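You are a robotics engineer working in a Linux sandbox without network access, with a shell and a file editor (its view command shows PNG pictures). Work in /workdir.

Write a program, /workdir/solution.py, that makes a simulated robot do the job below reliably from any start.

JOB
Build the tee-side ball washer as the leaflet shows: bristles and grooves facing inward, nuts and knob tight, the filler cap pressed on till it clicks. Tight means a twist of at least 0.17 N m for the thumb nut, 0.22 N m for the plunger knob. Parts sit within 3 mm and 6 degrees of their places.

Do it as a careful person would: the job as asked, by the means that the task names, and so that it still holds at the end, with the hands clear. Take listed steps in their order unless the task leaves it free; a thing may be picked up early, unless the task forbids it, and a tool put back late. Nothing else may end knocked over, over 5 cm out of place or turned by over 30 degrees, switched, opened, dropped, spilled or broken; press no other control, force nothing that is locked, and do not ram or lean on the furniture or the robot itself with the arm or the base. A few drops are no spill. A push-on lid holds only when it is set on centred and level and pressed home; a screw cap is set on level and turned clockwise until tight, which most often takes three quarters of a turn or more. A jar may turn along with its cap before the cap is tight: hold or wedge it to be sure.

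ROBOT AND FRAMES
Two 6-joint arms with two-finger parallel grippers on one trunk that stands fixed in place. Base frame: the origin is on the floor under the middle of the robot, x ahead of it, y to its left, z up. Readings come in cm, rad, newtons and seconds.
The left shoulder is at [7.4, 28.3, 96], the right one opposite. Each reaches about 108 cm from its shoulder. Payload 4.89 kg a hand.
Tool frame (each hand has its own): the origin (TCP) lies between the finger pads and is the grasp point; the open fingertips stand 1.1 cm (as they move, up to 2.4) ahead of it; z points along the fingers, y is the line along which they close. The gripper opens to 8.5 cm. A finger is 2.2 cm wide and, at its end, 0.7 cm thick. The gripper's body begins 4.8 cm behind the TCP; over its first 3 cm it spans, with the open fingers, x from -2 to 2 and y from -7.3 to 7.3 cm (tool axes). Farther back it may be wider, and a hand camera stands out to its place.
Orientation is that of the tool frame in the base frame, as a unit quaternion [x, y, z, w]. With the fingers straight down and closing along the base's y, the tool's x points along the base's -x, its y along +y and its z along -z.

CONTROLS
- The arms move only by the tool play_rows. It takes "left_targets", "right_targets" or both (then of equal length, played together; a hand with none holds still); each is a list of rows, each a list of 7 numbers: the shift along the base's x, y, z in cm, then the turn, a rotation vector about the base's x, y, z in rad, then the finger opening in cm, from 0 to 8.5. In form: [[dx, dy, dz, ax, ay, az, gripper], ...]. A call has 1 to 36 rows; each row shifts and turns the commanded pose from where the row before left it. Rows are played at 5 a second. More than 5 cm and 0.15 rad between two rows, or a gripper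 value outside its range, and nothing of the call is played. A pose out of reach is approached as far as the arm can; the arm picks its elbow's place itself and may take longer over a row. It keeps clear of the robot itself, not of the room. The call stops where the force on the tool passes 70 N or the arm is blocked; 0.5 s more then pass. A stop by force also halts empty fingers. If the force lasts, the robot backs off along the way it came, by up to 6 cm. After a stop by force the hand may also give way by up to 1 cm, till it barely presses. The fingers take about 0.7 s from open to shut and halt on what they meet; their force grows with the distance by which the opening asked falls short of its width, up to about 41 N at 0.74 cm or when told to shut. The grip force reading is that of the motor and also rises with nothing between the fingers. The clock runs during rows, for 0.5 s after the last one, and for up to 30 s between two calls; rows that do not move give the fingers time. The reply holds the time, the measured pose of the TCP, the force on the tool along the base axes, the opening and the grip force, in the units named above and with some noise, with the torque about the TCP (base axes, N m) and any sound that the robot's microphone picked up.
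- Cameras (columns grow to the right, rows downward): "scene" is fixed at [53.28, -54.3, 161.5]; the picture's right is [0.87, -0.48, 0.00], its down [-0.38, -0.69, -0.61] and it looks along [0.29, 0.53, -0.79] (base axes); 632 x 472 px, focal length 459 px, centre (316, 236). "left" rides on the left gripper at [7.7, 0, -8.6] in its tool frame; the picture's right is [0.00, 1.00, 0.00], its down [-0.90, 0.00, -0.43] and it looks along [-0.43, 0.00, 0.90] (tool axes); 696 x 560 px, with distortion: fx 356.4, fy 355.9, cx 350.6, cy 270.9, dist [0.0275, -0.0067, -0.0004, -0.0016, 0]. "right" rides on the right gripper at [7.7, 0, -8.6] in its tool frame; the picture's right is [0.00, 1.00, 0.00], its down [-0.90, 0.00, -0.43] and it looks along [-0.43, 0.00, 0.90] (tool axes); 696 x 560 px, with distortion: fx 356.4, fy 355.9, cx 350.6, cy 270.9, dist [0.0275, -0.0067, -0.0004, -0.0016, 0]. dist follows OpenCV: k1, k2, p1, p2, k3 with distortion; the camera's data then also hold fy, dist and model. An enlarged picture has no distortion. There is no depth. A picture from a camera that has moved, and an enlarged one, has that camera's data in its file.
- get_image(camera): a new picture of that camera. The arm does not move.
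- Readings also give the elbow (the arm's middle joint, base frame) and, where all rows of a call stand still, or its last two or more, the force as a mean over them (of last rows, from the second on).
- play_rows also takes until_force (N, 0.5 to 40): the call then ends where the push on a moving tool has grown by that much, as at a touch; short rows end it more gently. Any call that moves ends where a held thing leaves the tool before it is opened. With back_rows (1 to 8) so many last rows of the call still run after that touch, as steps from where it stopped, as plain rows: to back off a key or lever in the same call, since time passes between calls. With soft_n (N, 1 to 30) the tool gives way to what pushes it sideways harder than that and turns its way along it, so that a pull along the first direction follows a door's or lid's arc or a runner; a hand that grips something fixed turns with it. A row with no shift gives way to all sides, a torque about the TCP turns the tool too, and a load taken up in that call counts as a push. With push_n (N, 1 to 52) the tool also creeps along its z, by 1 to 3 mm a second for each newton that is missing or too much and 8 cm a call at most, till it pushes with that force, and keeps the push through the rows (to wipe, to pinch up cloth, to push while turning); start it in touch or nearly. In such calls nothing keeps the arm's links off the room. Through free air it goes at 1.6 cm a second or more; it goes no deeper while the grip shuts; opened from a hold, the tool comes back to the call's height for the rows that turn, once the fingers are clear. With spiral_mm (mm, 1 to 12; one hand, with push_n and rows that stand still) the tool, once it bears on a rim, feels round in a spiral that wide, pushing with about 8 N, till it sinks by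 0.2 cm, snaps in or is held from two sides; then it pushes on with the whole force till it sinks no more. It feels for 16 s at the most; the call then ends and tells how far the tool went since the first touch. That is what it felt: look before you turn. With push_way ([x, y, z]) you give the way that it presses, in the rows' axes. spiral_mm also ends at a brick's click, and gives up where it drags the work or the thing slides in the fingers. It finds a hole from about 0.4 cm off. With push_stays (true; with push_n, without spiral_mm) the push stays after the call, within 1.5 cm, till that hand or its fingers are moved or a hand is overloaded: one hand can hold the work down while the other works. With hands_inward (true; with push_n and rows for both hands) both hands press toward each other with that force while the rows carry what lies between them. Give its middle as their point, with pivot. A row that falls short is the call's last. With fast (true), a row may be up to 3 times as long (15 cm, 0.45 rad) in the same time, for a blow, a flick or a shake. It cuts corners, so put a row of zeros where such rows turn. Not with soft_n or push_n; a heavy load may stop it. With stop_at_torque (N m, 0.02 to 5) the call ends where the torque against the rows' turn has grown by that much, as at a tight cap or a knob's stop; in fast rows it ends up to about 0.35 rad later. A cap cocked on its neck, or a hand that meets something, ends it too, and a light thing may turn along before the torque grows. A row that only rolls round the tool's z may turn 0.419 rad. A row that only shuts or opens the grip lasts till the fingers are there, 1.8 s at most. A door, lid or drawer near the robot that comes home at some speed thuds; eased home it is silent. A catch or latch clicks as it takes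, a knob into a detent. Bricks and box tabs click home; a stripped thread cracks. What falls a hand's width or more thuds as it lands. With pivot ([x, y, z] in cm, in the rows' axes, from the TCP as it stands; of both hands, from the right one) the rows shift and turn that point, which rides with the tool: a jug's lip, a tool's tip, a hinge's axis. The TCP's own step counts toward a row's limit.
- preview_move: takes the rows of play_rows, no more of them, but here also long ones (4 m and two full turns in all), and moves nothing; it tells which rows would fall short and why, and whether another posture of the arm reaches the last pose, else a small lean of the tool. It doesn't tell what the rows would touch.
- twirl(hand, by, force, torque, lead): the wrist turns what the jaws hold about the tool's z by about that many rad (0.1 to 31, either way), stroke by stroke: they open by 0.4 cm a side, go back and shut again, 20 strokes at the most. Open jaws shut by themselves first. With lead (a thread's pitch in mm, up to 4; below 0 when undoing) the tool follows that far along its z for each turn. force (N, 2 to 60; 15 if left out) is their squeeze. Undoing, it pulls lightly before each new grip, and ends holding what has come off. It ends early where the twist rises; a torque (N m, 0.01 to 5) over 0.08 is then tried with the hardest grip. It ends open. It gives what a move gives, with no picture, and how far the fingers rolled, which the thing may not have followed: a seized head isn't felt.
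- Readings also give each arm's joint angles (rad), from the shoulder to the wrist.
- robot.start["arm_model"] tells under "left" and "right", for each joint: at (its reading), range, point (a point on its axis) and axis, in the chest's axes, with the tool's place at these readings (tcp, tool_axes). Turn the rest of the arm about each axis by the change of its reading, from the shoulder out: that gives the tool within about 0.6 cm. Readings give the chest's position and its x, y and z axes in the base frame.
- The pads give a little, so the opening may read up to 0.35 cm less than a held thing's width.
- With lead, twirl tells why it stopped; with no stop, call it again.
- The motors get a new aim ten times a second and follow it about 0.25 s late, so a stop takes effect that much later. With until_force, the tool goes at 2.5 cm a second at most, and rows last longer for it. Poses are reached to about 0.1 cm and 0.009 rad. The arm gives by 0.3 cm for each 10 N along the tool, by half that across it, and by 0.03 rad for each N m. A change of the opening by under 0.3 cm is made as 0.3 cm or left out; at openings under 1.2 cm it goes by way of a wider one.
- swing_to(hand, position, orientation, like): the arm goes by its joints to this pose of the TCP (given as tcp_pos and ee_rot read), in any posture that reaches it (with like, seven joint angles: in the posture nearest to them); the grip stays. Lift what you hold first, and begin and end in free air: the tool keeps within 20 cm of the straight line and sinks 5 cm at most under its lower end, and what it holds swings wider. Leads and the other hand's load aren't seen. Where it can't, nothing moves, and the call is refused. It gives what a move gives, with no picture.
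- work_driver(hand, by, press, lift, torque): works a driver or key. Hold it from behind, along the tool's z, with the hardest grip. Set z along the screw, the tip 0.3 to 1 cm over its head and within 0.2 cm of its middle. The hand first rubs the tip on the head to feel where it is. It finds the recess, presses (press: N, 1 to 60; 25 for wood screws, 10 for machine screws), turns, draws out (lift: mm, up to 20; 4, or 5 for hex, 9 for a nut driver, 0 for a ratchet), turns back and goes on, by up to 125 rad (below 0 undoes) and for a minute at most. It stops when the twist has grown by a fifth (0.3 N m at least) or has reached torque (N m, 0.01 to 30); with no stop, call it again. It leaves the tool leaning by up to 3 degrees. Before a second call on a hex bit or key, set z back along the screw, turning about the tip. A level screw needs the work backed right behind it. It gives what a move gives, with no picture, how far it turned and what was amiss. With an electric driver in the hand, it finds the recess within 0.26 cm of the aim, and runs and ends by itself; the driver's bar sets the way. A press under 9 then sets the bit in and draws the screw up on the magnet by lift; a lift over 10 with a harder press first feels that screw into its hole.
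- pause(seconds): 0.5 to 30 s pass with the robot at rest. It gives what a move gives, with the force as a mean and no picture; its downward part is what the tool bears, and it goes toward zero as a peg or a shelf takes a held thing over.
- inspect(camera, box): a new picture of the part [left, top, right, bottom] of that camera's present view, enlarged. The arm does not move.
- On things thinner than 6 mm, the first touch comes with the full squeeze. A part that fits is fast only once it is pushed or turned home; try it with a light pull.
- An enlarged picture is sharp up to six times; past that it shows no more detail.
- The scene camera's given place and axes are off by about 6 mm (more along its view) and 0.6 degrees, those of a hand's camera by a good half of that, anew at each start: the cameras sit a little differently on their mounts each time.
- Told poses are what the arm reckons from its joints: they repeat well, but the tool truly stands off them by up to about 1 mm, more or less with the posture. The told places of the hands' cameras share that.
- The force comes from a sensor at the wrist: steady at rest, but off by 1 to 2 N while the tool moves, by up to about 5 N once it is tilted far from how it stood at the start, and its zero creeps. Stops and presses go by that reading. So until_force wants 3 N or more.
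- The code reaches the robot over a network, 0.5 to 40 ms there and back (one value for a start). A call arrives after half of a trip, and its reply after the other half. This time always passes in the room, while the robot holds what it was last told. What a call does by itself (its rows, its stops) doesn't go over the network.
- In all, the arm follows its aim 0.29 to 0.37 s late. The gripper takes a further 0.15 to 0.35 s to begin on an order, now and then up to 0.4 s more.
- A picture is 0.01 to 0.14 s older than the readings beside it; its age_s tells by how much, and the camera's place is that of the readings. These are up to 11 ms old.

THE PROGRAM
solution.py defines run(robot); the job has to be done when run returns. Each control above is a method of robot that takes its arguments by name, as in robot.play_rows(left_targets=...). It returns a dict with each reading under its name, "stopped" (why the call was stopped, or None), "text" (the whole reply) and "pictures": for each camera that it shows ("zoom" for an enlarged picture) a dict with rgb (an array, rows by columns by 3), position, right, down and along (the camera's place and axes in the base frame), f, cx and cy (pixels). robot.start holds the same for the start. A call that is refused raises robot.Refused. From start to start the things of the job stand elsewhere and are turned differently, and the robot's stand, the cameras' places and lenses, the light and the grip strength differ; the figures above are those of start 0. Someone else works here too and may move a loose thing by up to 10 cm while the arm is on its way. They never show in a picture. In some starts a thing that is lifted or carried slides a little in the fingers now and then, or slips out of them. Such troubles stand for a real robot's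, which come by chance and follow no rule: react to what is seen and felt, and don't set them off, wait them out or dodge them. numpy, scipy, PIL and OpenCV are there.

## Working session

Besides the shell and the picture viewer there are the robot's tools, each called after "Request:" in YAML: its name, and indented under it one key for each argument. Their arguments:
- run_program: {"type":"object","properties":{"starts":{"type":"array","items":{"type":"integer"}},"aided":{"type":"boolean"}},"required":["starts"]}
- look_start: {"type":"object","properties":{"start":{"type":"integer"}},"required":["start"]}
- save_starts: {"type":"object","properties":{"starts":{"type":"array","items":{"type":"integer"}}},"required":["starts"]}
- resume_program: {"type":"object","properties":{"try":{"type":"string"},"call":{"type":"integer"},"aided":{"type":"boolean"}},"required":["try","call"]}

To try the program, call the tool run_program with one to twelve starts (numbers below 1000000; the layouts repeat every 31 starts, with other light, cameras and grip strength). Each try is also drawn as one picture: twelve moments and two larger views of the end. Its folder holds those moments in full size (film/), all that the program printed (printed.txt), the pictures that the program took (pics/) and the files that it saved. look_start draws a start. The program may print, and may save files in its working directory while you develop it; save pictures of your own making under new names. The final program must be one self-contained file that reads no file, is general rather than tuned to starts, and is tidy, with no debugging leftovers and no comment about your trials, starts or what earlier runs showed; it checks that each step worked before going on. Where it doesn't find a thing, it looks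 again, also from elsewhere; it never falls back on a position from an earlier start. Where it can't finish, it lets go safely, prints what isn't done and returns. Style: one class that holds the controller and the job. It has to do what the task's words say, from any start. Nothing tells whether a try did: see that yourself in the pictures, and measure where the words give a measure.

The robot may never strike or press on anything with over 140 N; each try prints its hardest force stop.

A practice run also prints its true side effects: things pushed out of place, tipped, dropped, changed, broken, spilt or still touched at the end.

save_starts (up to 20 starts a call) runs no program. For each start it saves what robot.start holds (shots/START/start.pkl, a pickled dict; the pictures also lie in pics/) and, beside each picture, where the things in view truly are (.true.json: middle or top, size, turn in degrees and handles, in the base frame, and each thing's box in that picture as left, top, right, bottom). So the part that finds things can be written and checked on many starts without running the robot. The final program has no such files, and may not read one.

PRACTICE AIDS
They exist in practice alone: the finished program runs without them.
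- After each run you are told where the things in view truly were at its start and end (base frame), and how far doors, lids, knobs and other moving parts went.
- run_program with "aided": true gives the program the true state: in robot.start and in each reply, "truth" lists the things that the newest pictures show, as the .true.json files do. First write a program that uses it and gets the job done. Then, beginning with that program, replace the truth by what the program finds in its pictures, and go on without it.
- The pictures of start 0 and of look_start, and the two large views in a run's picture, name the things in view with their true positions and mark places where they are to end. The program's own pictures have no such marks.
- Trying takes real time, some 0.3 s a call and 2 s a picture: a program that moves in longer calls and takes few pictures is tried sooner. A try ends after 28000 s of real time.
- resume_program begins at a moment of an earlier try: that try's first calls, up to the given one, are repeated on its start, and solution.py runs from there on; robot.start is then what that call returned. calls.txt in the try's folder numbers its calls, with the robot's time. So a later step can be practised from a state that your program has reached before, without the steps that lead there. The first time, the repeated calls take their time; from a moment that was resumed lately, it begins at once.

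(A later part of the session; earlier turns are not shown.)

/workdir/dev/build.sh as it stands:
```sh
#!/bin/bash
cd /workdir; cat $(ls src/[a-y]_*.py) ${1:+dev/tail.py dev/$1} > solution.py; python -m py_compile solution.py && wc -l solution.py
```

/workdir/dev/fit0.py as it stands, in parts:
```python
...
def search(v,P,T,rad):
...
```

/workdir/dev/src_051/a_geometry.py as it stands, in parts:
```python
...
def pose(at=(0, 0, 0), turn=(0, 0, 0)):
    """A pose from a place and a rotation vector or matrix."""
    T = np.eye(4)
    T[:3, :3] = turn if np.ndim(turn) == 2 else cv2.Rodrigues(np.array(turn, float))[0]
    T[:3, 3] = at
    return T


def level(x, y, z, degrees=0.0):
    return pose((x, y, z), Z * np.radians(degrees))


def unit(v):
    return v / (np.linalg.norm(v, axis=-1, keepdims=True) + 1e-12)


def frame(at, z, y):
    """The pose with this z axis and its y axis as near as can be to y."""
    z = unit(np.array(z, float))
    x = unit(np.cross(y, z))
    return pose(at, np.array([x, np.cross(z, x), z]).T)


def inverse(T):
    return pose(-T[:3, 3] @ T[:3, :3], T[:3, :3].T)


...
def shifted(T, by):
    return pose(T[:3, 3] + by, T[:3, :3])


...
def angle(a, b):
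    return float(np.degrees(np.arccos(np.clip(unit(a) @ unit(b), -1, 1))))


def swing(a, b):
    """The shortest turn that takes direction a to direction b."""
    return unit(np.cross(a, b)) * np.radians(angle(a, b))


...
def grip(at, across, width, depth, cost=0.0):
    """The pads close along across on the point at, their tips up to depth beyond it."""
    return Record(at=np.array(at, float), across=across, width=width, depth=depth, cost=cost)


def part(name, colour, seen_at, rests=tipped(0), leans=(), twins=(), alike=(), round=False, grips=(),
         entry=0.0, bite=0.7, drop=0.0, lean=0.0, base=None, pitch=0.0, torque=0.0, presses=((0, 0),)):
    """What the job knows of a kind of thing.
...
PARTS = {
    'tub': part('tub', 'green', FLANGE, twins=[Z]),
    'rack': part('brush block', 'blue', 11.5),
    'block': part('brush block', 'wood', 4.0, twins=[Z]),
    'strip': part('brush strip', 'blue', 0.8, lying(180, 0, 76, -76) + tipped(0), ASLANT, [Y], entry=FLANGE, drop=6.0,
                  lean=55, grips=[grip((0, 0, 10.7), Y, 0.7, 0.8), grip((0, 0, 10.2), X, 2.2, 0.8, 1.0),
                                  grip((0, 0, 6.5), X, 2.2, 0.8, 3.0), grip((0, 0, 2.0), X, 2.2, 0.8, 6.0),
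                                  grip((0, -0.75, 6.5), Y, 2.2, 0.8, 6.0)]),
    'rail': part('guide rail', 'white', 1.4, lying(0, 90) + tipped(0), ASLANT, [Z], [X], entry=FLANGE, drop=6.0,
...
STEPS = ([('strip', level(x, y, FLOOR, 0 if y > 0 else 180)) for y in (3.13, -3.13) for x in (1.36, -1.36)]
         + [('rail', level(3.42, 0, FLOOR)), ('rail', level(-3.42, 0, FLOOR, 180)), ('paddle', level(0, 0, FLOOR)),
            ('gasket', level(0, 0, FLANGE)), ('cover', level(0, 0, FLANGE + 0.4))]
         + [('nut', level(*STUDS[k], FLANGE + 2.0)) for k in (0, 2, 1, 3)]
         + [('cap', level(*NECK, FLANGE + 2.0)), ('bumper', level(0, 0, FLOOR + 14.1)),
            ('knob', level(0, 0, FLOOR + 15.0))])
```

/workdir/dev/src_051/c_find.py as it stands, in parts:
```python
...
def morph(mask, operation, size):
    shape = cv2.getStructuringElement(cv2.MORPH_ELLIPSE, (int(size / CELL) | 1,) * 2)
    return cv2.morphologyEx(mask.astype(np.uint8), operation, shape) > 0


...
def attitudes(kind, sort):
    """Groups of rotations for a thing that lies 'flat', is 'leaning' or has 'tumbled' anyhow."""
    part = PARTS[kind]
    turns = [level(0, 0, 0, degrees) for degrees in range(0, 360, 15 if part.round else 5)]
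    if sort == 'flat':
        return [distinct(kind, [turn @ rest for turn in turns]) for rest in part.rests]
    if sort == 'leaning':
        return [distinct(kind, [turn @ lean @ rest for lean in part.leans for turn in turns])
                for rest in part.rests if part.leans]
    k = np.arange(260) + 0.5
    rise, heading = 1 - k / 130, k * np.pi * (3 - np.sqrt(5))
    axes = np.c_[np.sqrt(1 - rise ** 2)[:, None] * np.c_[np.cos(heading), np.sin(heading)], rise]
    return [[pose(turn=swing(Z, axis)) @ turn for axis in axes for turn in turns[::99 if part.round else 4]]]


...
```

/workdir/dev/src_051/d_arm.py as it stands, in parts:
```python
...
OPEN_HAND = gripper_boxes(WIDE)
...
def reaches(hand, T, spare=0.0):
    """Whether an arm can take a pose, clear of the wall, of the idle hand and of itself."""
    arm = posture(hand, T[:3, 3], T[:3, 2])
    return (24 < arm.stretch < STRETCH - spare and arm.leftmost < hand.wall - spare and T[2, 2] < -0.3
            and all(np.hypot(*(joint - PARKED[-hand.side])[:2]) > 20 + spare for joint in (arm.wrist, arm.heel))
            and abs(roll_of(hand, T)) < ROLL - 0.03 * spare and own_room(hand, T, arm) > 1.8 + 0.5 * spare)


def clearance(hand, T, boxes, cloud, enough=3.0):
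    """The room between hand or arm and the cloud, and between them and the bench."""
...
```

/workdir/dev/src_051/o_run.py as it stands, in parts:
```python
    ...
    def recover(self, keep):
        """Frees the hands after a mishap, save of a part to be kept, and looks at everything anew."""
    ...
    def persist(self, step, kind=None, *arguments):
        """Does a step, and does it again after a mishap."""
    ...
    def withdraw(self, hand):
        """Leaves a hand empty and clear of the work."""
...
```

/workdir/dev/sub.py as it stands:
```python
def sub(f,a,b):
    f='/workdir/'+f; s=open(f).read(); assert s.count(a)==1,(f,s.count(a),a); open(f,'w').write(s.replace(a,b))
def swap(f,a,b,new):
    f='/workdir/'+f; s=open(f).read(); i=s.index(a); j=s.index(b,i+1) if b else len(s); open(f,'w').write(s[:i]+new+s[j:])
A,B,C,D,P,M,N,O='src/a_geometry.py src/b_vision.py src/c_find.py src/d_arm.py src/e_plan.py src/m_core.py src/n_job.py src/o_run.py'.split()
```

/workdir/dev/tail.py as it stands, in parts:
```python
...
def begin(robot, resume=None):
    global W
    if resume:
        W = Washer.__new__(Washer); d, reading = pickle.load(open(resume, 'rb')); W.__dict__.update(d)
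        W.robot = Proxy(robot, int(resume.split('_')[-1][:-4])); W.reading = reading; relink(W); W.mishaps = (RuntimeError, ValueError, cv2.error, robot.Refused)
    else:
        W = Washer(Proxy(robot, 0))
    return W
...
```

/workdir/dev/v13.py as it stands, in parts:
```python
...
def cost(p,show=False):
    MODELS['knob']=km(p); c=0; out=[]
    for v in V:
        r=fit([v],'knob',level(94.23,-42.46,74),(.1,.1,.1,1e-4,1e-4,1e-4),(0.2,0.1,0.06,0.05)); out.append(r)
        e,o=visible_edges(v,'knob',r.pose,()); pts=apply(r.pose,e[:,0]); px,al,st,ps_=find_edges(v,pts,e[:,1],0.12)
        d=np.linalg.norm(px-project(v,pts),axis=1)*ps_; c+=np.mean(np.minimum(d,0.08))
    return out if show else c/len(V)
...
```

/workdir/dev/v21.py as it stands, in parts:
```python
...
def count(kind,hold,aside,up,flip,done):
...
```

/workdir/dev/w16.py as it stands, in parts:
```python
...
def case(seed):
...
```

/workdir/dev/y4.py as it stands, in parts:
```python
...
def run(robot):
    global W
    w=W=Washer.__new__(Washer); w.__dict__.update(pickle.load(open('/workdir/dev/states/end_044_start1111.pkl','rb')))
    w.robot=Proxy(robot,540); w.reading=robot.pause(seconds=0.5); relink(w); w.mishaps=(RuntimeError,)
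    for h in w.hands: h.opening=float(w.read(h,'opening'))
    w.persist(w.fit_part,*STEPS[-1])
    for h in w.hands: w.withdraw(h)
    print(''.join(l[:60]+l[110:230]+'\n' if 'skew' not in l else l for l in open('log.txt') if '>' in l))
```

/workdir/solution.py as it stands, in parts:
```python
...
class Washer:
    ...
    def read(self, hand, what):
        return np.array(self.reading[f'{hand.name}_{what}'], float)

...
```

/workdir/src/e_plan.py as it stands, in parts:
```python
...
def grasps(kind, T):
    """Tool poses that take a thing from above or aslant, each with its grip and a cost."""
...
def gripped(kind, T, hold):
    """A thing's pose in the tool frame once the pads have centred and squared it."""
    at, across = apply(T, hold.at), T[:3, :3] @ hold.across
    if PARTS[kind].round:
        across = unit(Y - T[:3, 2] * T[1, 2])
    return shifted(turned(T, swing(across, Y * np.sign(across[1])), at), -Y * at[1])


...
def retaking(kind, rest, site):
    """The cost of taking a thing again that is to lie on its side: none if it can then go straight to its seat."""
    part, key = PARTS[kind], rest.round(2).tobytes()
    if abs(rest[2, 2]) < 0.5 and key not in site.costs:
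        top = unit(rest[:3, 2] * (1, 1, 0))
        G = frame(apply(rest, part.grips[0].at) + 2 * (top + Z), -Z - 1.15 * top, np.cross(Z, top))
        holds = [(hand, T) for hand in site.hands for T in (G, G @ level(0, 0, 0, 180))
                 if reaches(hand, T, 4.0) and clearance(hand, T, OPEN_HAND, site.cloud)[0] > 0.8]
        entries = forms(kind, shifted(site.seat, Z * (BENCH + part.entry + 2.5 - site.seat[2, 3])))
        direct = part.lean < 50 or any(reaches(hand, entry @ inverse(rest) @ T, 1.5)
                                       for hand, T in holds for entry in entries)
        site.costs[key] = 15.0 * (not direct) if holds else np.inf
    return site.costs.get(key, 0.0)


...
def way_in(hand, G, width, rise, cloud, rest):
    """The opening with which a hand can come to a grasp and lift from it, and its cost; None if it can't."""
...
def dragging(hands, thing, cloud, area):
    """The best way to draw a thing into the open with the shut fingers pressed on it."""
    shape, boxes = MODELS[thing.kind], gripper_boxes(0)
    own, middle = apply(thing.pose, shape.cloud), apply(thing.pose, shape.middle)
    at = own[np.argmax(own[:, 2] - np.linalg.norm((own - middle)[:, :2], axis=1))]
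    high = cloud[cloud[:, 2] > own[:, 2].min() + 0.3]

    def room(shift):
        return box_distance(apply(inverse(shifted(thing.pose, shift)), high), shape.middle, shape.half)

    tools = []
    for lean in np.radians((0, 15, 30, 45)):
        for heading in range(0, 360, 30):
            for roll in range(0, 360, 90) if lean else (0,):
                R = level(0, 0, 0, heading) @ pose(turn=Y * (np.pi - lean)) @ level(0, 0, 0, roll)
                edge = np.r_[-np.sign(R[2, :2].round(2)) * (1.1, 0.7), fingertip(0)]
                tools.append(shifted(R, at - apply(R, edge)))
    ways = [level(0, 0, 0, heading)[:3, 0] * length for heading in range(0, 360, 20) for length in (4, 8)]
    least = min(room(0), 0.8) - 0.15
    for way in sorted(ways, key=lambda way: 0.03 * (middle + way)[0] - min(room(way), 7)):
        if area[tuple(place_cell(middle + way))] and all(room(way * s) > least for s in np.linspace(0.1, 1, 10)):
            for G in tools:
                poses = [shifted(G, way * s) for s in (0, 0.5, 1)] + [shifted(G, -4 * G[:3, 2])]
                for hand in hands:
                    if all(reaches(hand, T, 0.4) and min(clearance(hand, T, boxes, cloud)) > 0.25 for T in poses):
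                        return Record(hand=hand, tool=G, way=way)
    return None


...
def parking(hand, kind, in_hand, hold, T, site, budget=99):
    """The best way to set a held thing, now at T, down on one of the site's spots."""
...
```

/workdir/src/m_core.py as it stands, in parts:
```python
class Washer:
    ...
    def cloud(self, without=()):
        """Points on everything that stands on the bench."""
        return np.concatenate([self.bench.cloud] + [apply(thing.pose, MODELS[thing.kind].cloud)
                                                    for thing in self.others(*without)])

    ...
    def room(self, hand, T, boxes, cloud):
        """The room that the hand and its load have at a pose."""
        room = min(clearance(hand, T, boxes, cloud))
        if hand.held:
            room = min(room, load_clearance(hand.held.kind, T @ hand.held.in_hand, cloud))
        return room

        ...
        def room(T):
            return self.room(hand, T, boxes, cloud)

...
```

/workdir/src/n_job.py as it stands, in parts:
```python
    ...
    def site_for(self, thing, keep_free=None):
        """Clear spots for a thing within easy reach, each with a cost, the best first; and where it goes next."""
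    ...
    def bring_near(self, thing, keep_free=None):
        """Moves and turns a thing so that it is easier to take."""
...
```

```bash
cd /workdir && python - <<'EOF'
import sys; sys.path.insert(0,'/workdir/dev')
from sub import *
sub(P, "clearance(hand, T, OPEN_HAND, site.cloud)[0] > 0.8]", "min(clearance(hand, T, OPEN_HAND, site.cloud)) > 0.7]")
sub(A, """                                  grip((0, -0.75, 6.5), Y, 2.2, 0.8, 6.0)]),""", """                                  grip((0, 0, 11.3), Y, 0.7, 0.8, 4.0), grip((0, -0.75, 6.5), Y, 2.2, 0.8, 6.0)]),""")
EOF
cd dev; (OMP_NUM_THREADS=1 timeout 560 python w16.py '[10,23,60,2,32,70,90,0,12,22,30,50,53,62,63,20]' > /tmp/a.txt 2>&1 & OMP_NUM_THREADS=1 timeout 560 python w16.py '[110,210,160,170,180,202,150,152,162,163,172,182,200,212,213]' > /tmp/b.txt 2>&1; wait); cat /tmp/a.txt /tmp/b.txt
```

```text
10 1039 strip r2 [ 66. -13.] park90/16 FIT 23s
23 1011 paddle r0 [70. 18.] park90/16 FIT 11s
60 1025 strip r3 [87. 23.] park90/20 FIT 13s
2 1041 strip r0 [82.  0.] park22/23 FIT 32s
32 1043 strip r1 [83. 11.] park90/30 park22/19 FIT 55s
70 1036 strip r0 [62. 18.] park22/21 FIT 28s
90 1036 strip r0 [74. 13.] park22/21 FIT 29s
0 1041 strip r0 [68. 17.] drag FIT 11s
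12 1035 strip r0 [80. 19.] park90/15 FIT 6s
22 1039 strip r2 [97. 17.] park90/16 FIT 7s
30 1023 strip r0 [72. 23.] park90/15 FIT 5s
50 1039 strip r0 [68. 13.] park90/16 FIT 6s
53 1039 paddle r0 [80. 11.] park90/17 FIT 11s
62 1031 strip r3 [75. 19.] park90/14 FIT 14s
63 1031 paddle r0 [85. 39.] park90/13 FIT 8s
20 1043 strip r1 [63. 18.] park90/30 park22/18 FIT 55s
110 1035 strip r2 [78.  3.] drag park90/17 FIT 30s
210 1027 strip r3 [75. -2.] park90/18 park90/16 park90/16 park90/16 park90/16 park90/16 LOOP 47s
160 1020 strip r3 [87. 23.] drag park90/31 park22/19 FIT 42s
170 1040 strip r3 [72. 22.] drag park22/21 FIT 27s
180 1026 strip r2 [80.  9.] park90/30 park22/20 FIT 22s
202 1025 strip r0 [ 67. -18.] park90/39 FIT 27s
150 1033 strip r1 [78. 14.] park90/31 park22/21 FIT 87s
152 1037 strip r0 [ 70. -18.] park90/16 FIT 5s
162 1033 strip r2 [73. -7.] park90/17 FIT 9s
163 1031 paddle r0 [98. -6.] park90/15 FIT 4s
172 1029 strip r0 [67. 21.] park90/29 FIT 9s
182 1039 strip r3 [65. 14.] park90/17 FIT 13s
200 1011 strip r2 [66. -5.] park90/15 FIT 14s
212 1011 strip r2 [65. 21.] drag drag park90/16 FIT 22s
213 1025 paddle r1 [89.  6.] park90/21 FIT 35s
```

```bash
cd /workdir/dev; (OMP_NUM_THREADS=1 timeout 200 python w19.py '[210]' > /tmp/a.txt 2>&1 & OMP_NUM_THREADS=1 timeout 240 python w16.py '[s for s in range(300,500) if s%10 not in (0,2,3)]' > /tmp/b.txt 2>&1; wait); cat /tmp/a.txt; wc -l /tmp/b.txt; grep -v '\] FIT' /tmp/b.txt
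```

```text
210 1027 strip r3 [75. -2.] park90/18 park90/16 park90/16 park90/16 park90/16 park90/16 LOOP
  at [90. 11.] up [-1.   0.2  0. ] top [-0.7  0.7] True
   canon left up [1.9 1.6] [True]
   canon left dn [0.9 0.5] [True]
    {('l', 'up', 35): [1, 0, 0.36, 1], ('l', 'dn', 35): [1, 0, 0.36, 1], ('l', 'up', 42): [1, 0, 0.34, 1], ('l', 'dn', 42): [1, 0, 0.34, 1], ('l', 'up', 50): [1, 0, 0.32, 1], ('l', 'dn', 50): [1, 0, 0.26, 1], ('l', 'up', 57): [1, 0, 0.29, 1], ('l', 'dn', 57): [1, 0, -1.71, 1], ('l', 'up', 65): [1, 0, -2.5, 1], ('l', 'dn', 65): [1, 0, -3.66, 1]}
2 /tmp/b.txt
```

```bash
cd /workdir && python - <<'EOF'
import sys; sys.path.insert(0,'/workdir/dev')
from sub import *
sub(P, "part, key = PARTS[kind], rest.round(2).tobytes()", "part = PARTS[kind]\n    key = tuple((rest[:, 2:] if part.round else rest).round(2).flat)")
sub(P, """        holds = [(hand, T) for hand in site.hands for T in (G, G @ level(0, 0, 0, 180))
                 if reaches(hand, T, 4.0) and min(clearance(hand, T, OPEN_HAND, site.cloud)) > 0.7]
""", """        hands = [hand for hand in site.hands if reaches(hand, G, 4.0) and all(
            min(clearance(hand, shifted(G, -back * G[:3, 2]), OPEN_HAND, site.cloud, 1.0)) > 0.7 for back in (0, 7))]
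""")
sub(P, "-Z - 1.15 * top, np.cross(Z, top))", "-Z - 1.15 * top, np.cross(Z, top))")
sub(P, """any(reaches(hand, entry @ inverse(rest) @ T, 1.5)
                                       for hand, T in holds for entry in entries)""", """any(reaches(hand, T @ inverse(rest) @ G, 1.5) for hand in hands for T in entries)""")
sub(P, "if holds else np.inf", "if hands else np.inf")
EOF
cd dev; python - <<'EOF'
from lib import *
top=X; G=frame(np.zeros(3),-Z-1.15*top,np.cross(Z,top)); print('camera up?',G[2,0])
EOF
(OMP_NUM_THREADS=1 timeout 300 python w16.py '[210,10,23,60,110,2,32]' > /tmp/a.txt 2>&1 & OMP_NUM_THREADS=1 timeout 300 python w16.py '[s for s in range(300,500) if s%10 not in (0,2,3)]' > /tmp/b.txt 2>&1; wait); cat /tmp/a.txt; wc -l /tmp/b.txt; grep -v '\] FIT' /tmp/b.txt
```

```text
camera up? 0.7546055221627501
210 1027 strip r3 [75. -2.] park90/18 FIT 16s
10 1039 strip r2 [ 66. -13.] park90/16 FIT 23s
23 1011 paddle r0 [70. 18.] park90/16 FIT 14s
60 1025 strip r3 [87. 23.] park90/20 FIT 14s
110 1035 strip r2 [78.  3.] drag park90/17 FIT 36s
2 1041 strip r0 [82.  0.] park22/23 FIT 23s
32 1043 strip r1 [83. 11.] park90/30 park22/18 FIT 66s
3 /tmp/b.txt
305 1028 knob r2 [62. 23.] park180/0 park74/7 park0/0 FIT 257s
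```

```bash
cd /workdir && python - <<'EOF'
import sys; sys.path.insert(0,'/workdir/dev')
from sub import *
sub(A, "return unit(np.cross(a, b)) * np.radians(angle(a, b))", "return unit(np.cross(a, b + 1e-7 * X)) * np.radians(angle(a, b))")
EOF
cd dev; grep -n "swing(" ../src/*.py | cut -c1-150; OMP_NUM_THREADS=1 timeout 560 python -m cProfile -s cumtime w16.py '[305]' | head -32 | cut -c1-130
```

```text
../src/a_geometry.py:72:def swing(a, b):
../src/c_find.py:225:    return [[pose(turn=swing(Z, axis)) @ turn for axis in axes for turn in turns[::99 if part.round else 4]]]
../src/c_find.py:310:    flat = turned(T, swing(up, Z), apply(T, shape.middle))
../src/d_arm.py:124:    lean = swing(A[:3, 2], B[:3, 2])
../src/e_plan.py:51:    return shifted(turned(T, swing(across, Y * np.sign(across[1])), at), -Y * at[1])
../src/e_plan.py:68:        yield turned(T, swing(T[:3, :3] @ up, Z), T[:3, 3]), 0, cost
305 1028 knob r2 [62. 23.] park74/7 park0/0 FIT 232s
         42088636 function calls (42045337 primitive calls) in 233.299 seconds

   Ordered by: cumulative time

   ncalls  tottime  percall  cumtime  percall filename:lineno(function)
    397/1    0.005    0.000  233.300  233.300 {built-in method builtins.exec}
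        1    0.000    0.000  233.300  233.300 w16.py:1(<module>)
        1    0.001    0.001  232.304  232.304 w16.py:18(solve)
        3    0.007    0.002  231.194   77.065 w15.py:6(plan)
        5    0.270    0.054  231.080   46.216 main:1095(picks)
    13354    0.350    0.000  201.007    0.015 main:1082(way_in)
    48493   58.218    0.001  189.819    0.004 main:915(clearance)
51468/23395    0.149    0.000  114.144    0.005 {built-in method builtins.all}
     8771    0.249    0.000   94.173    0.011 main:1068(jaw_room)
    31596    0.307    0.000   91.229    0.003 main:1089(<genexpr>)
   145479   12.015    0.000   87.618    0.001 main:894(rod_distance)
   678903   10.630    0.000   76.666    0.000 main:887(box_distance)
  1626217   71.752    0.000   71.752    0.000 {method 'reduce' of 'numpy.ufunc' objects}
   300160    0.335    0.000   38.093    0.000 {method 'max' of 'numpy.ndarray' objects}
   300204    0.178    0.000   37.758    0.000 _methods.py:41(_amax)
  1005723    7.974    0.000   27.322    0.000 _linalg.py:2623(norm)
     2816    0.941    0.000   22.684    0.008 main:1169(parking)
     2814    0.028    0.000   21.685    0.008 w15.py:11(<lambda>)
    32817    0.295    0.000   18.088    0.001 main:907(reaches)
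    44276    0.109    0.000   17.349    0.000 main:1086(<genexpr>)
   117595    4.283    0.000   16.965    0.000 main:832(posture)
    48497    0.166    0.000   15.197    0.000 {method 'all' of 'numpy.ndarray' objects}
    48497    0.071    0.000   15.030    0.000 _methods.py:66(_all)
   188161    4.342    0.000   14.078    0.000 numeric.py:1556(cross)
   145479    8.865    0.000    9.037    0.000 numeric.py:910(outer)
   564571    2.437    0.000    8.772    0.000 numeric.py:1482(moveaxis)
```

```bash
cd /workdir && cat > dev/y5.py <<'EOF'
def run(robot):
    global set_down_attitudes, retaking
    w=begin(robot); w.persist(w.get_bearings); w.persist(w.bring_tub_near)
    true_attitudes,true_retaking=set_down_attitudes,retaking
    far=w.tub.pose[0,1]>0
    for k,r in enumerate(((1,2,0,3) if far else (0,3,1,2))+(0,None,0)):
        kind,seat=STEPS[k]
        if r is not None:
            thing=next(t for t in w.things if t.kind==kind and t.state=='racked')
            set_down_attitudes=lambda kind,T,across: [(PARTS[kind].rests[r],0,1.0)]
            retaking=lambda kind,rest,site: 3.0*(rest[0,2]<0.3)
            try: w.bring_near(thing); thing.state='astray'
            except Exception as e: print('laying failed',k,repr(e)); w.recover(None)
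            set_down_attitudes,retaking=true_attitudes,true_retaking
        n=w.robot.n
        w.persist(w.fit_part,kind,seat); print(k,kind,'r',r,'calls',n,w.robot.n)
    for h in w.hands: w.withdraw(h)
EOF
dev/build.sh y5.py
```

```text
2349 solution.py
```

Request:
run_program:
  starts: [1043,1025]
  aided: true

```text
start 1043: the program crashed; ended at 568 s after 193 calls; force stops 0; side effects: none; picture: runs/052_start1043/film.png
truly, at the start (base frame, cm): washer tub middle [67.9, 5.4, 81.5], turned -111.0 degrees; brush strip middle [81.1, 37.1, 80.4], turned -120.0 degrees; brush strip middle [78.6, 32.7, 80.4], turned -120.0 degrees; brush strip middle [76.2, 28.4, 80.4], turned -120.0 degrees; brush strip middle [73.7, 24.1, 80.4], turned -120.0 degrees; guide rail middle [74.9, 41.7, 80.4], turned -120.0 degrees; guide rail middle [72.7, 37.8, 80.4], turned -120.0 degrees; ball paddle middle [68.3, 30.0, 82.8], turned -120.0 degrees; lid gasket middle [90.8, 5.1, 74.2], turned 123.0 degrees; washer cover middle [70.0, -14.4, 75.6], turned -72.0 degrees; splash bumper middle [83.7, -28.0, 75.4], turned 137.0 degrees; thumb nut middle [79.3, -42.8, 74.5], turned -41.0 degrees; thumb nut middle [65.5, -35.9, 75.1], turned -85.0 degrees; thumb nut middle [70.6, -45.1, 74.5], turned -40.0 degrees; thumb nut middle [85.6, -42.2, 74.5], turned -160.0 degrees; plunger knob middle [100.5, -25.7, 76.0], turned -20.0 degrees
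truly, at the end (base frame, cm): washer tub middle [67.9, 5.4, 81.5], turned -111.0 degrees; brush strip middle [89.6, 57.7, 75.1], turned 90.0 degrees; brush strip middle [70.6, 5.8, 81.2], turned -110.0 degrees; brush strip middle [69.6, 3.3, 81.2], turned -112.0 degrees; brush strip middle [65.3, 5.0, 81.2], turned 69.0 degrees; guide rail middle [74.9, 41.7, 80.4], turned -120.0 degrees; guide rail middle [72.7, 37.8, 80.4], turned -120.0 degrees; ball paddle middle [68.3, 30.0, 82.8], turned -120.0 degrees; lid gasket middle [90.8, 5.1, 74.2], turned 123.0 degrees; washer cover middle [70.0, -14.4, 75.6], turned -72.0 degrees; splash bumper middle [83.7, -28.0, 75.4], turned 137.0 degrees; thumb nut middle [79.3, -42.8, 74.5], turned -41.0 degrees; thumb nut middle [65.5, -35.9, 75.1], turned -85.0 degrees; thumb nut middle [70.6, -45.1, 74.5], turned -40.0 degrees; thumb nut middle [85.6, -42.2, 74.5], turned -160.0 degrees; plunger knob middle [100.5, -25.7, 76.0], turned -20.0 degrees
0 strip r 1 calls 47 83
1 strip r 2 calls 94 119
2 strip r 0 calls 131 193
Traceback (most recent call last):
  File "solution.py", line 2341, in run
    thing=next(t for t in w.things if t.kind==kind and t.state=='racked')
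StopIteration

start 1025: the program crashed; ended at 693 s after 256 calls; force stops 0; side effects: none; picture: runs/052_start1025/film.png
truly, at the start (base frame, cm): washer tub middle [88.1, 13.6, 81.5], turned 15.0 degrees; brush strip middle [79.0, 43.6, 80.4], turned -91.0 degrees; brush strip middle [78.9, 38.6, 80.4], turned -91.0 degrees; brush strip middle [78.8, 33.6, 80.4], turned -91.0 degrees; brush strip middle [78.7, 28.6, 80.4], turned -91.0 degrees; guide rail middle [71.3, 44.8, 80.4], turned -91.0 degrees; guide rail middle [71.3, 40.3, 80.4], turned -91.0 degrees; ball paddle middle [71.1, 31.3, 82.8], turned -91.0 degrees; lid gasket middle [95.7, -9.7, 75.4], turned -95.0 degrees; washer cover middle [74.8, -7.3, 75.6], turned -139.0 degrees; splash bumper middle [86.8, -23.8, 75.4], turned 164.0 degrees; thumb nut middle [73.3, 19.2, 74.5], turned 52.0 degrees; thumb nut middle [67.6, -38.3, 74.5], turned 29.0 degrees; thumb nut middle [71.0, -26.3, 75.5], turned 141.0 degrees; thumb nut middle [94.8, -30.4, 75.1], turned -127.0 degrees; plunger knob middle [101.7, 7.2, 76.0], turned 12.0 degrees
truly, at the end (base frame, cm): washer tub middle [75.2, 1.6, 81.5], turned 8.0 degrees; brush strip middle [76.9, -0.5, 81.2], turned -172.0 degrees; brush strip middle [73.5, 3.7, 81.2], turned 6.0 degrees; brush strip middle [76.2, 4.1, 81.2], turned 9.0 degrees; brush strip middle [92.9, 31.5, 75.0], turned 179.0 degrees; guide rail middle [71.3, 44.8, 80.4], turned -91.0 degrees; guide rail middle [71.3, 40.3, 80.4], turned -91.0 degrees; ball paddle middle [71.1, 31.3, 82.8], turned -91.0 degrees; lid gasket middle [95.7, -9.7, 75.4], turned -95.0 degrees; washer cover middle [80.0, 60.9, 75.6], turned -79.0 degrees; splash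 bumper middle [86.8, -23.8, 75.4], turned 164.0 degrees; thumb nut middle [73.3, 19.2, 74.5], turned 52.0 degrees; thumb nut middle [67.6, -38.3, 74.5], turned 29.0 degrees; thumb nut middle [71.0, -26.3, 75.5], turned 141.0 degrees; thumb nut middle [94.8, -30.4, 75.1], turned -127.0 degrees; plunger knob middle [101.7, 7.2, 76.0], turned 12.0 degrees
Trouble: the brush strip cannot be put in as it is held
Trouble: the brush strip cannot be put in as it is held
0 strip r 0 calls 96 176
1 strip r 3 calls 190 218
laying failed 2 RuntimeError('neither hand can take the brush strip')
2 strip r 1 calls 236 256
Traceback (most recent call last):
  File "solution.py", line 2341, in run
    thing=next(t for t in w.things if t.kind==kind and t.state=='racked')
StopIteration
```

```bash
cd /workdir && cp dev/solution_051.py solution.py; for r in runs/052*; do echo $r; grep -a 'STEP\|picks\|parking\|hunt\|TROUBLE\|located' $r/log.txt | cut -c1-170; done
```

```text
runs/052_start1025
[37 86s/150]   located cover TRUE-EST [ 0.09 -0.08 -0.  ] yaw -139.0 tilt 0 (est -139.1 0.0)
[37 86s/165]   picks cover left tool [74.71 -7.22 77.3 ] yaw 130.9 tilt 180.0 w 7.58 op 8.5 cost 5.9 14.7s
[44 115s/209]   parking [80.  60.8 74. ] yaw -78.9 tilt 0.0 up [ 0. -0.  1.] tool [79.96 60.81 77.37] yaw -168.7 tilt 179.6 cost 4.1
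[84 211s/397]   picks strip left tool [78.23 28.6  86.56] yaw 179.1 tilt 148.0 w 2.2 op 4.2 cost 20.6 13.0s
[91 240s/442]   parking [91.2  32.6  74.35] yaw -0.0 tilt 90.0 up [ 0. -1.  0.] tool [91.18 44.52 76.29] yaw -89.1 tilt 121.5 cost 16.3
[96 256s/476] STEP strip
[102 266s/533]   located strip TRUE-EST [ 0.02  0.05 -0.  ] yaw 0.0 tilt 90 (est 0.4 90.0)
[102 266s/535]   picks strip left tool [91.17 40.75 76.12] yaw -89.6 tilt 116.0 w 2.2 op 4.2 cost 16.6 1.5s
[110 309s/595] TROUBLE RuntimeError('the brush strip cannot be put in as it is held') @ plan < line_up < put_on < fit_part
[129 347s/688] STEP strip
[133 361s/721] TROUBLE RuntimeError('the brush strip cannot be put in as it is held') @ plan < line_up < put_on < fit_part
[152 398s/814]   parking [91.2  27.8  75.85] yaw 180.0 tilt 90.0 up [0. 1. 0.] tool [91.24 32.49 80.83] yaw 89.2 tilt 132.0 cost 22.4
[157 419s/851] STEP strip
[157 419s/852]   picks strip left tool [79.35 33.66 87.2 ] yaw 89.1 tilt 180.0 w 0.7 op 2.7 cost 2.4 1.2s
[176 453s/983]   picks strip left tool [79.45 40.01 87.51] yaw -90.9 tilt 140.0 w 0.7 op 2.7 cost 25.0 57.5s
[185 497s/1042]   parking [92.2  15.27 75.18] yaw -90.0 tilt 90.0 up [-0.97   0.242  0.   ] tool [79.3  15.67 77.36] yaw -163.7 tilt 128.3 cost 18.7
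[190 513s/1072] STEP strip
[196 524s/1119]   located strip TRUE-EST [ 0.02  0.02 -0.02] yaw -89.0 tilt 90 (est -89.6 89.9)
[196 524s/1126]   picks strip left tool [79.6  15.54 77.04] yaw 8.6 tilt 145.9 w 0.7 op 2.7 cost 15.1 7.1s
[218 599s/1263]   picks strip None 13.7s
[218 599s/1263] TROUBLE RuntimeError('the brush strip cannot be put in as it is held') @ plan < line_up < put_on < fit_part
[236 646s/1339] STEP strip
[236 646s/1340]   picks strip left tool [79.5  43.62 87.2 ] yaw -91.0 tilt 180.0 w 0.7 op 2.7 cost 2.3 1.2s
runs/052_start1043
[32 65s/147]   picks strip left tool [74.93 23.36 86.18] yaw -29.4 tilt 148.0 w 2.2 op 4.2 cost 10.0 22.6s
[42 114s/210]   parking [81.   56.   75.85] yaw -90.0 tilt 90.0 up [0. 1. 0.] tool [69.54 55.98 76.76] yaw -0.4 tilt 123.4 cost 6.5
[47 129s/238] STEP strip
[53 137s/278]   located strip TRUE-EST [ 0.1  -0.03 -0.  ] yaw -90.0 tilt 90 (est -89.9 90.0)
[53 137s/287]   picks strip None 9.2s
[53 137s/302]   picks strip left tool [69.59 55.92 76.94] yaw 0.1 tilt 132.0 w 2.2 op 4.2 cost 22.2 15.4s
[59 175s/352]   parking [81.   56.   74.35] yaw 90.0 tilt 90.0 up [ 0. -1.  0.] tool [75.68 56.06 84.04] yaw -178.2 tilt 114.9 cost 18.4
[64 192s/386]   picks strip left tool [76.63 28.13 87.2 ] yaw -119.4 tilt 180.0 w 0.7 op 2.7 cost 2.6 1.7s
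[83 227s/498]   picks strip left tool [78.43 31.31 87.51] yaw 60.6 tilt 140.0 w 0.7 op 2.7 cost 21.0 30.4s
[89 270s/561]   parking [82.53 13.81 75.18] yaw 150.0 tilt 90.0 up [0.97  0.242 0.   ] tool [88.69 25.2  77.22] yaw 43.9 tilt 128.9 cost 13.0
[94 285s/592] STEP strip
[101 296s/648]   located strip TRUE-EST [ 0.09 -0.03 -0.02] yaw 150.0 tilt 90 (est 149.7 90.0)
[101 296s/660]   picks strip left tool [88.54 25.01 77.04] yaw -135.4 tilt 130.5 w 0.7 op 2.7 cost 14.6 7.3s
[119 359s/782]   picks strip left tool [80.05 37.69 85.96] yaw 150.6 tilt 124.0 w 2.2 op 4.2 cost 16.6 14.5s
[126 387s/821]   parking [81.9  14.18 74.35] yaw -30.0 tilt 90.0 up [ 0. -1.  0.] tool [87.6  24.08 76.69] yaw -120.0 tilt 144.3 cost 12.3
[131 403s/850] STEP strip
[137 411s/898]   located strip TRUE-EST [ 0.13 -0.01 -0.  ] yaw -30.0 tilt 90 (est -30.3 90.0)
[137 411s/900]   picks strip None 2.4s
[137 411s/907]   picks strip left tool [86.99 23.21 76.49] yaw 59.7 tilt 180.0 w 2.2 op 4.2 cost 35.3 5.4s
[146 453s/961]   parking [95.4  57.6  74.35] yaw 90.0 tilt 90.0 up [-0. -1.  0.] tool [85.17 57.65 76.51] yaw 179.7 tilt 179.8 cost 33.0
[155 473s/1002]   located strip TRUE-EST [ 0.07 -0.02 -0.  ] yaw 89.0 tilt 90 (est 89.2 90.0)
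[155 473s/1004]   picks strip None 1.4s
[155 473s/1008]   picks strip left tool [70.88 56.29 76.51] yaw 179.2 tilt 132.0 w 2.2 op 4.2 cost 24.6 3.4s
[161 491s/1036]   parking [77.8  57.6  75.85] yaw -90.0 tilt 90.0 up [0. 1. 0.] tool [71.54 57.61 83.71] yaw -1.1 tilt 116.1 cost 19.2
[170 514s/1079]   located strip TRUE-EST [ 0.08 -0.   -0.  ] yaw -90.0 tilt 90 (est -90.0 90.0)
[170 514s/1089]   picks strip left tool [67.97 57.4  76.76] yaw 0.0 tilt 124.0 w 2.2 op 4.2 cost 9.0 9.4s
```

```bash
cd /workdir/dev; (OMP_NUM_THREADS=1 timeout 570 python w16.py '[s for s in range(300,700) if s%10 in (1,7,8,9)]' > /tmp/a.txt 2>&1 & OMP_NUM_THREADS=1 timeout 570 python w16.py '[s for s in range(300,700) if s%10 in (4,6)]' > /tmp/b.txt 2>&1; wait); wc -l /tmp/a.txt /tmp/b.txt; cat /tmp/a.txt /tmp/b.txt | grep -v '\] FIT'
```

```text
  40 /tmp/a.txt
  14 /tmp/b.txt
  54 total
307 1062 bumper r1 [79.  2.] park90/13 park0/6 FIT 25s
311 1029 rail r1 [76. 40.] park0/5 FIT 29s
327 1030 bumper r1 [63. -9.] park0/7 FIT 14s
331 1023 rail r0 [95. 29.] park180/5 FIT 40s
337 1028 bumper r1 [98. 12.] drag park90/14 park0/5 FIT 19s
341 1055 rail r0 [71. 37.] drag FIT 63s
381 1039 rail r1 [86. 13.] park180/6 FIT 45s
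391 1025 rail r1 [ 67. -14.] park180/10 FIT 53s
314 1032 nut r1 [ 62. -10.] park90/13 park0/2 FIT 54s
324 1032 nut r1 [97. 20.] park0/4 FIT 13s
326 1026 cap r0 [63. -2.] park0/1 FIT 97s
336 1030 cap r1 [66. -2.] park0/4 FIT 44s
344 1025 nut r0 [73. -7.] park0/2 FIT 134s
346 1034 cap r1 [ 68. -19.] park0/11 FIT 36s
354 1038 nut r1 [64. 24.] park0/2 FIT 26s
356 1011 cap r1 [64. -2.] park0/3 FIT 45s
```

```bash
cd /workdir/dev; (OMP_NUM_THREADS=1 timeout 570 python w16.py '[s for s in range(700,900) if s%10 in (0,2,3)]' > /tmp/a.txt 2>&1 & OMP_NUM_THREADS=1 timeout 570 python w16.py '[s for s in range(900,1200) if s%10 in (0,2,3)]' > /tmp/b.txt 2>&1; wait); wc -l /tmp/a.txt /tmp/b.txt; cat /tmp/a.txt /tmp/b.txt | grep -v ' FIT'; cd ..; diff -r dev/src_051 src | grep '^>' | awk 'length>122'; sed -n 52,98p src/e_plan.py
```

```text
  19 /tmp/a.txt
  28 /tmp/b.txt
  47 total
740 1025 strip r3 [88.  9.] drag drag drag drag drag drag LOOP 5s
742 1031 strip r3 [ 86. -10.] drag drag drag drag drag drag LOOP 29s
752 1029 strip r2 [67. 23.] STUCK 19s


def set_down_attitudes(kind, T, across):
    """The attitudes in which a held thing can be left, each with the tilt at which to let it go and a cost."""
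    part, axis = PARTS[kind], T[:3, 2]
    ups = [(Z, 0.0)] + [(-Z, 0.0 if any(abs(turn[2]) < 0.1 for turn in part.alike) else 14.0)]
    if part.round:
        sideways, rise = T[:3, :3].T @ unit(np.cross(across, axis)), part.rests[1][2, 2]
        ups += [(side * sideways * np.sqrt(1 - rise ** 2) + Z * rise, 6.0 if axis[2] < -0.5 else 12.0)
                for side in (1, -1)]
    elif part.lean > 50:                        # of the long parts, only a rail stands on its end
        edge = part.rests[-2][2, :3]
        ups = [(up, 3.0) for up, _ in ups if kind == 'rail'] + [(edge, 13.0), (edge * (-1, 1, 1), 13.0)]
    if len(part.rests) > 1 and not part.round:
        ups += [(Y, 12.0), (-Y, 12.0)]
    for up, cost in ups:
        yield turned(T, swing(T[:3, :3] @ up, Z), T[:3, 3]), 0, cost
    if kind == 'strip':                         # it can be tipped over its foot on to either face
        for face in part.rests[:2]:
            yield face, 68, 18.0


def propped(kind, rest, tilt):
    """The pose of a lying thing when its top end is raised by so many degrees."""
    T = turned(rest, unit(np.cross(rest[:3, 2], Z)) * np.radians(tilt), rest[:3, 3])
    return shifted(T, Z * (BENCH - apply(T, MODELS[kind].corners)[:, 2].min()))


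def retaking(kind, rest, site):
    """The cost of taking a thing again that is to lie on its side: none if it can then go straight to its seat."""
    part = PARTS[kind]
    key = tuple((rest[:, 2:] if part.round else rest).round(2).flat)
    if abs(rest[2, 2]) < 0.5 and key not in site.costs:
        top = unit(rest[:3, 2] * (1, 1, 0))
        G = frame(apply(rest, part.grips[0].at) + 2 * (top + Z), -Z - 1.15 * top, np.cross(Z, top))
        hands = [hand for hand in site.hands if reaches(hand, G, 4.0) and all(
            min(clearance(hand, shifted(G, -back * G[:3, 2]), OPEN_HAND, site.cloud, 1.0)) > 0.7 for back in (0, 7))]
        entries = forms(kind, shifted(site.seat, Z * (BENCH + part.entry + 2.5 - site.seat[2, 3])))
        direct = part.lean < 50 or any(reaches(hand, T @ inverse(rest) @ G, 1.5) for hand in hands for T in entries)
        site.costs[key] = 15.0 * (not direct) if hands else np.inf
    return site.costs.get(key, 0.0)


def jaw_room(hand, T, width, cloud, margins=(2.0, 1.2, 0.7)):
    """The best opening for fingers that stand around a thing, and what the lack of room costs; None if too tight."""
    best = None
    for margin in margins:
```

```bash
cd /workdir/dev && cat > w20.py <<'EOF'
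from w16 import *
for seed in eval(sys.argv[1]):
    w,thing,seat,txt=case(seed); kind=thing.kind; print(txt,'top',thing.pose[:2,2].round(1),'tub',w.tub.pose[:2,3].round(),'block',w.block.pose[:2,3].round())
    for it in range(2):
        site=w.site_for(thing); print('  spots',len(site.spots),[(p.round().tolist(),round(float(c),1)) for p,c in site.spots[:4]])
        n={}
        for g in grasps(kind,thing.pose):
            k=[k for k,x in enumerate(PARTS[kind].grips) if x is g.hold][0]; r=n.setdefault(k,[0,0,0]); r[0]+=1
            for h in w.hands:
                if way_in(h,g.tool,g.hold.width,2.5,w.cloud(),site.cloud):
                    r[1]+=1; r[2]+=parking(h,kind,gripped(kind,inverse(g.tool)@thing.pose,g.hold),g.hold,thing.pose,site) is not None
        print('  ',n,'costs',{c:list(site.costs.values()).count(c) for c in set(site.costs.values())})
        d=dragging(w.hands,thing,site.cloud,morph(w.bench.top,cv2.MORPH_ERODE,14.0))
        if d is None: break
        thing.pose=shifted(thing.pose,d.way); print('  drag',d.way.round())
EOF
(OMP_NUM_THREADS=1 timeout 400 python w20.py '[740,752]' > /tmp/a.txt 2>&1 & OMP_NUM_THREADS=1 timeout 400 python w20.py '[742]' > /tmp/b.txt 2>&1; wait); cat /tmp/a.txt /tmp/b.txt
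```

```text
740 1025 strip r3 [88.  9.] top [0.2 1. ] tub [75.  2.] block [75. 36.]
  spots 40 [([88.0, 19.0], 2.6), ([90.0, 24.0], 3.2), ([91.0, 35.0], 3.3), ([91.0, 40.0], 3.4)]
   {0: [116, 0, 0], 4: [116, 0, 0], 5: [32, 0, 0]} costs {}
  drag [4. 7. 0.]
  spots 40 [([88.0, 19.0], 2.2), ([90.0, 24.0], 2.8), ([91.0, 35.0], 2.9), ([91.0, 40.0], 3.0)]
   {0: [116, 0, 0], 4: [116, 0, 0], 5: [32, 0, 0]} costs {}
  drag [-2.  3.  0.]
752 1029 strip r2 [67. 23.] top [-0.3 -1. ] tub [75.  2.] block [79. 21.]
  spots 40 [([77.0, 43.0], 1.0), ([82.0, 43.0], 1.2), ([77.0, 48.0], 1.3), ([86.0, 43.0], 1.4)]
   {0: [116, 0, 0], 4: [116, 0, 0], 5: [32, 0, 0]} costs {}
742 1031 strip r3 [ 86. -10.] top [-0.2  1. ] tub [72. -4.] block [88. 17.]
  spots 40 [([72.0, 35.0], 3.2), ([82.0, 38.0], 3.3), ([77.0, 38.0], 3.3), ([86.0, 40.0], 3.4)]
   {0: [116, 0, 0], 4: [116, 6, 0], 5: [32, 1, 0]} costs {0.0: 16, 15.0: 24, inf: 236}
  drag [2. 3. 0.]
  spots 40 [([72.0, 35.0], 3.0), ([82.0, 38.0], 3.1), ([77.0, 38.0], 3.1), ([88.0, 40.0], 3.1)]
   {0: [116, 0, 0], 4: [116, 0, 0], 5: [32, 0, 0]} costs {}
  drag [8. 0. 0.]
```

```bash
cd /workdir && python - <<'EOF'
import sys; sys.path.insert(0,'/workdir/dev')
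from sub import *
sub(P, "15.0 * (not direct) if hands else np.inf", "15.0 * (not direct) if hands else 30.0")
sub(P, """    tools = []
    for lean in np.radians((0, 15, 30, 45)):""", """    def cost(shift):
        far = min(np.hypot(*(middle + shift - hand.base)[:2]) for hand in hands)
        return 0.03 * far + 0.7 * max(0.0, far - 80) - min(room(shift), 7)

    tools = []
    for lean in np.radians((0, 15, 30, 45)):""")
sub(P, "key=lambda way: 0.03 * (middle + way)[0] - min(room(way), 7)):", "key=cost):")
EOF
cd dev; (OMP_NUM_THREADS=1 timeout 570 python w16.py '[740,0,110,160,337,314]' > /tmp/a.txt 2>&1 & OMP_NUM_THREADS=1 timeout 570 python w16.py '[742,170,212,341,307,32]' > /tmp/b.txt 2>&1; wait); cat /tmp/a.txt /tmp/b.txt
```

```text
740 1025 strip r3 [88.  9.] drag drag drag drag park90/47 park90/47 LOOP 16s
0 1041 strip r0 [68. 17.] drag FIT 12s
110 1035 strip r2 [78.  3.] drag park90/18 FIT 46s
160 1020 strip r3 [87. 23.] drag drag drag drag drag drag LOOP 95s
337 1028 bumper r1 [98. 12.] drag park90/14 park0/5 FIT 20s
314 1032 nut r1 [ 62. -10.] park90/13 park0/2 FIT 58s
742 1031 strip r3 [ 86. -10.] park90/49 park90/20 FIT 27s
170 1040 strip r3 [72. 22.] drag park22/21 FIT 30s
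212 1011 strip r2 [65. 21.] drag drag park90/16 FIT 37s
341 1055 rail r0 [71. 37.] drag FIT 66s
307 1062 bumper r1 [79.  2.] park90/13 park0/6 FIT 27s
32 1043 strip r1 [83. 11.] park90/30 park22/18 FIT 79s
```

```bash
cd /workdir && python - <<'EOF'
import sys; sys.path.insert(0,'/workdir/dev')
from sub import *
sub(P, """    def cost(shift):
        far = min(np.hypot(*(middle + shift - hand.base)[:2]) for hand in hands)
        return 0.03 * far + 0.7 * max(0.0, far - 80) - min(room(shift), 7)

""", "")
sub(P, "key=cost):", "key=lambda way: 0.03 * (middle + way)[0] - min(room(way), 7)):")
EOF
dev/build.sh && awk 'length>120' solution.py | wc -l; cp solution.py dev/solution_053.py; rm -rf dev/src_053; cp -r src dev/src_053
diff dev/solution_051.py solution.py | grep -c '^[<>]'
python - <<'EOF'
import ast,re,builtins
s=open('/workdir/solution.py').read(); t=ast.parse(s)
defs=[n.name for n in ast.walk(t) if isinstance(n,ast.FunctionDef)]
print('unused',[d for d in defs if len(re.findall(r'\b'+d+r'\b',s))<2])
names={n.id for n in ast.walk(t) if isinstance(n,ast.Name) and isinstance(n.ctx,ast.Load)}
bound={n.id for n in ast.walk(t) if isinstance(n,ast.Name) and isinstance(n.ctx,ast.Store)}|set(defs)|{a.arg for a in ast.walk(t) if isinstance(a,ast.arg)}|set(dir(builtins))
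print('unbound',names-bound)
print([l for l in s.split('\n') if re.search(r'open\(|pickle|truth|print\(',l)])
EOF
```

```text
2194 solution.py
0
96
unused ['__init__']
unbound {'Record', 'ConvexHull', 'gaussian_filter1d', 'cv2', 'error', 'Washer', 'np', 'Rotation', 'label', 'suppress', 'product'}
['def footprint(T, to, margin):', '                swept = footprint(self.tub.pose, place, 1.5)', '                swept = footprint(self.tub.pose, place, 3.5)', '                    self.bring_near(thing, footprint(self.tub.pose, stand.place, 6.0))', "                print(f'Trouble: {error}')", "            print('The ball washer is built.')", "            print(f'Giving up: {error}. Not done: ' + ', '.join(PARTS[kind].name for kind, _ in STEPS[done:]) + '.')", "                print(f'Trouble: {error}')"]
```

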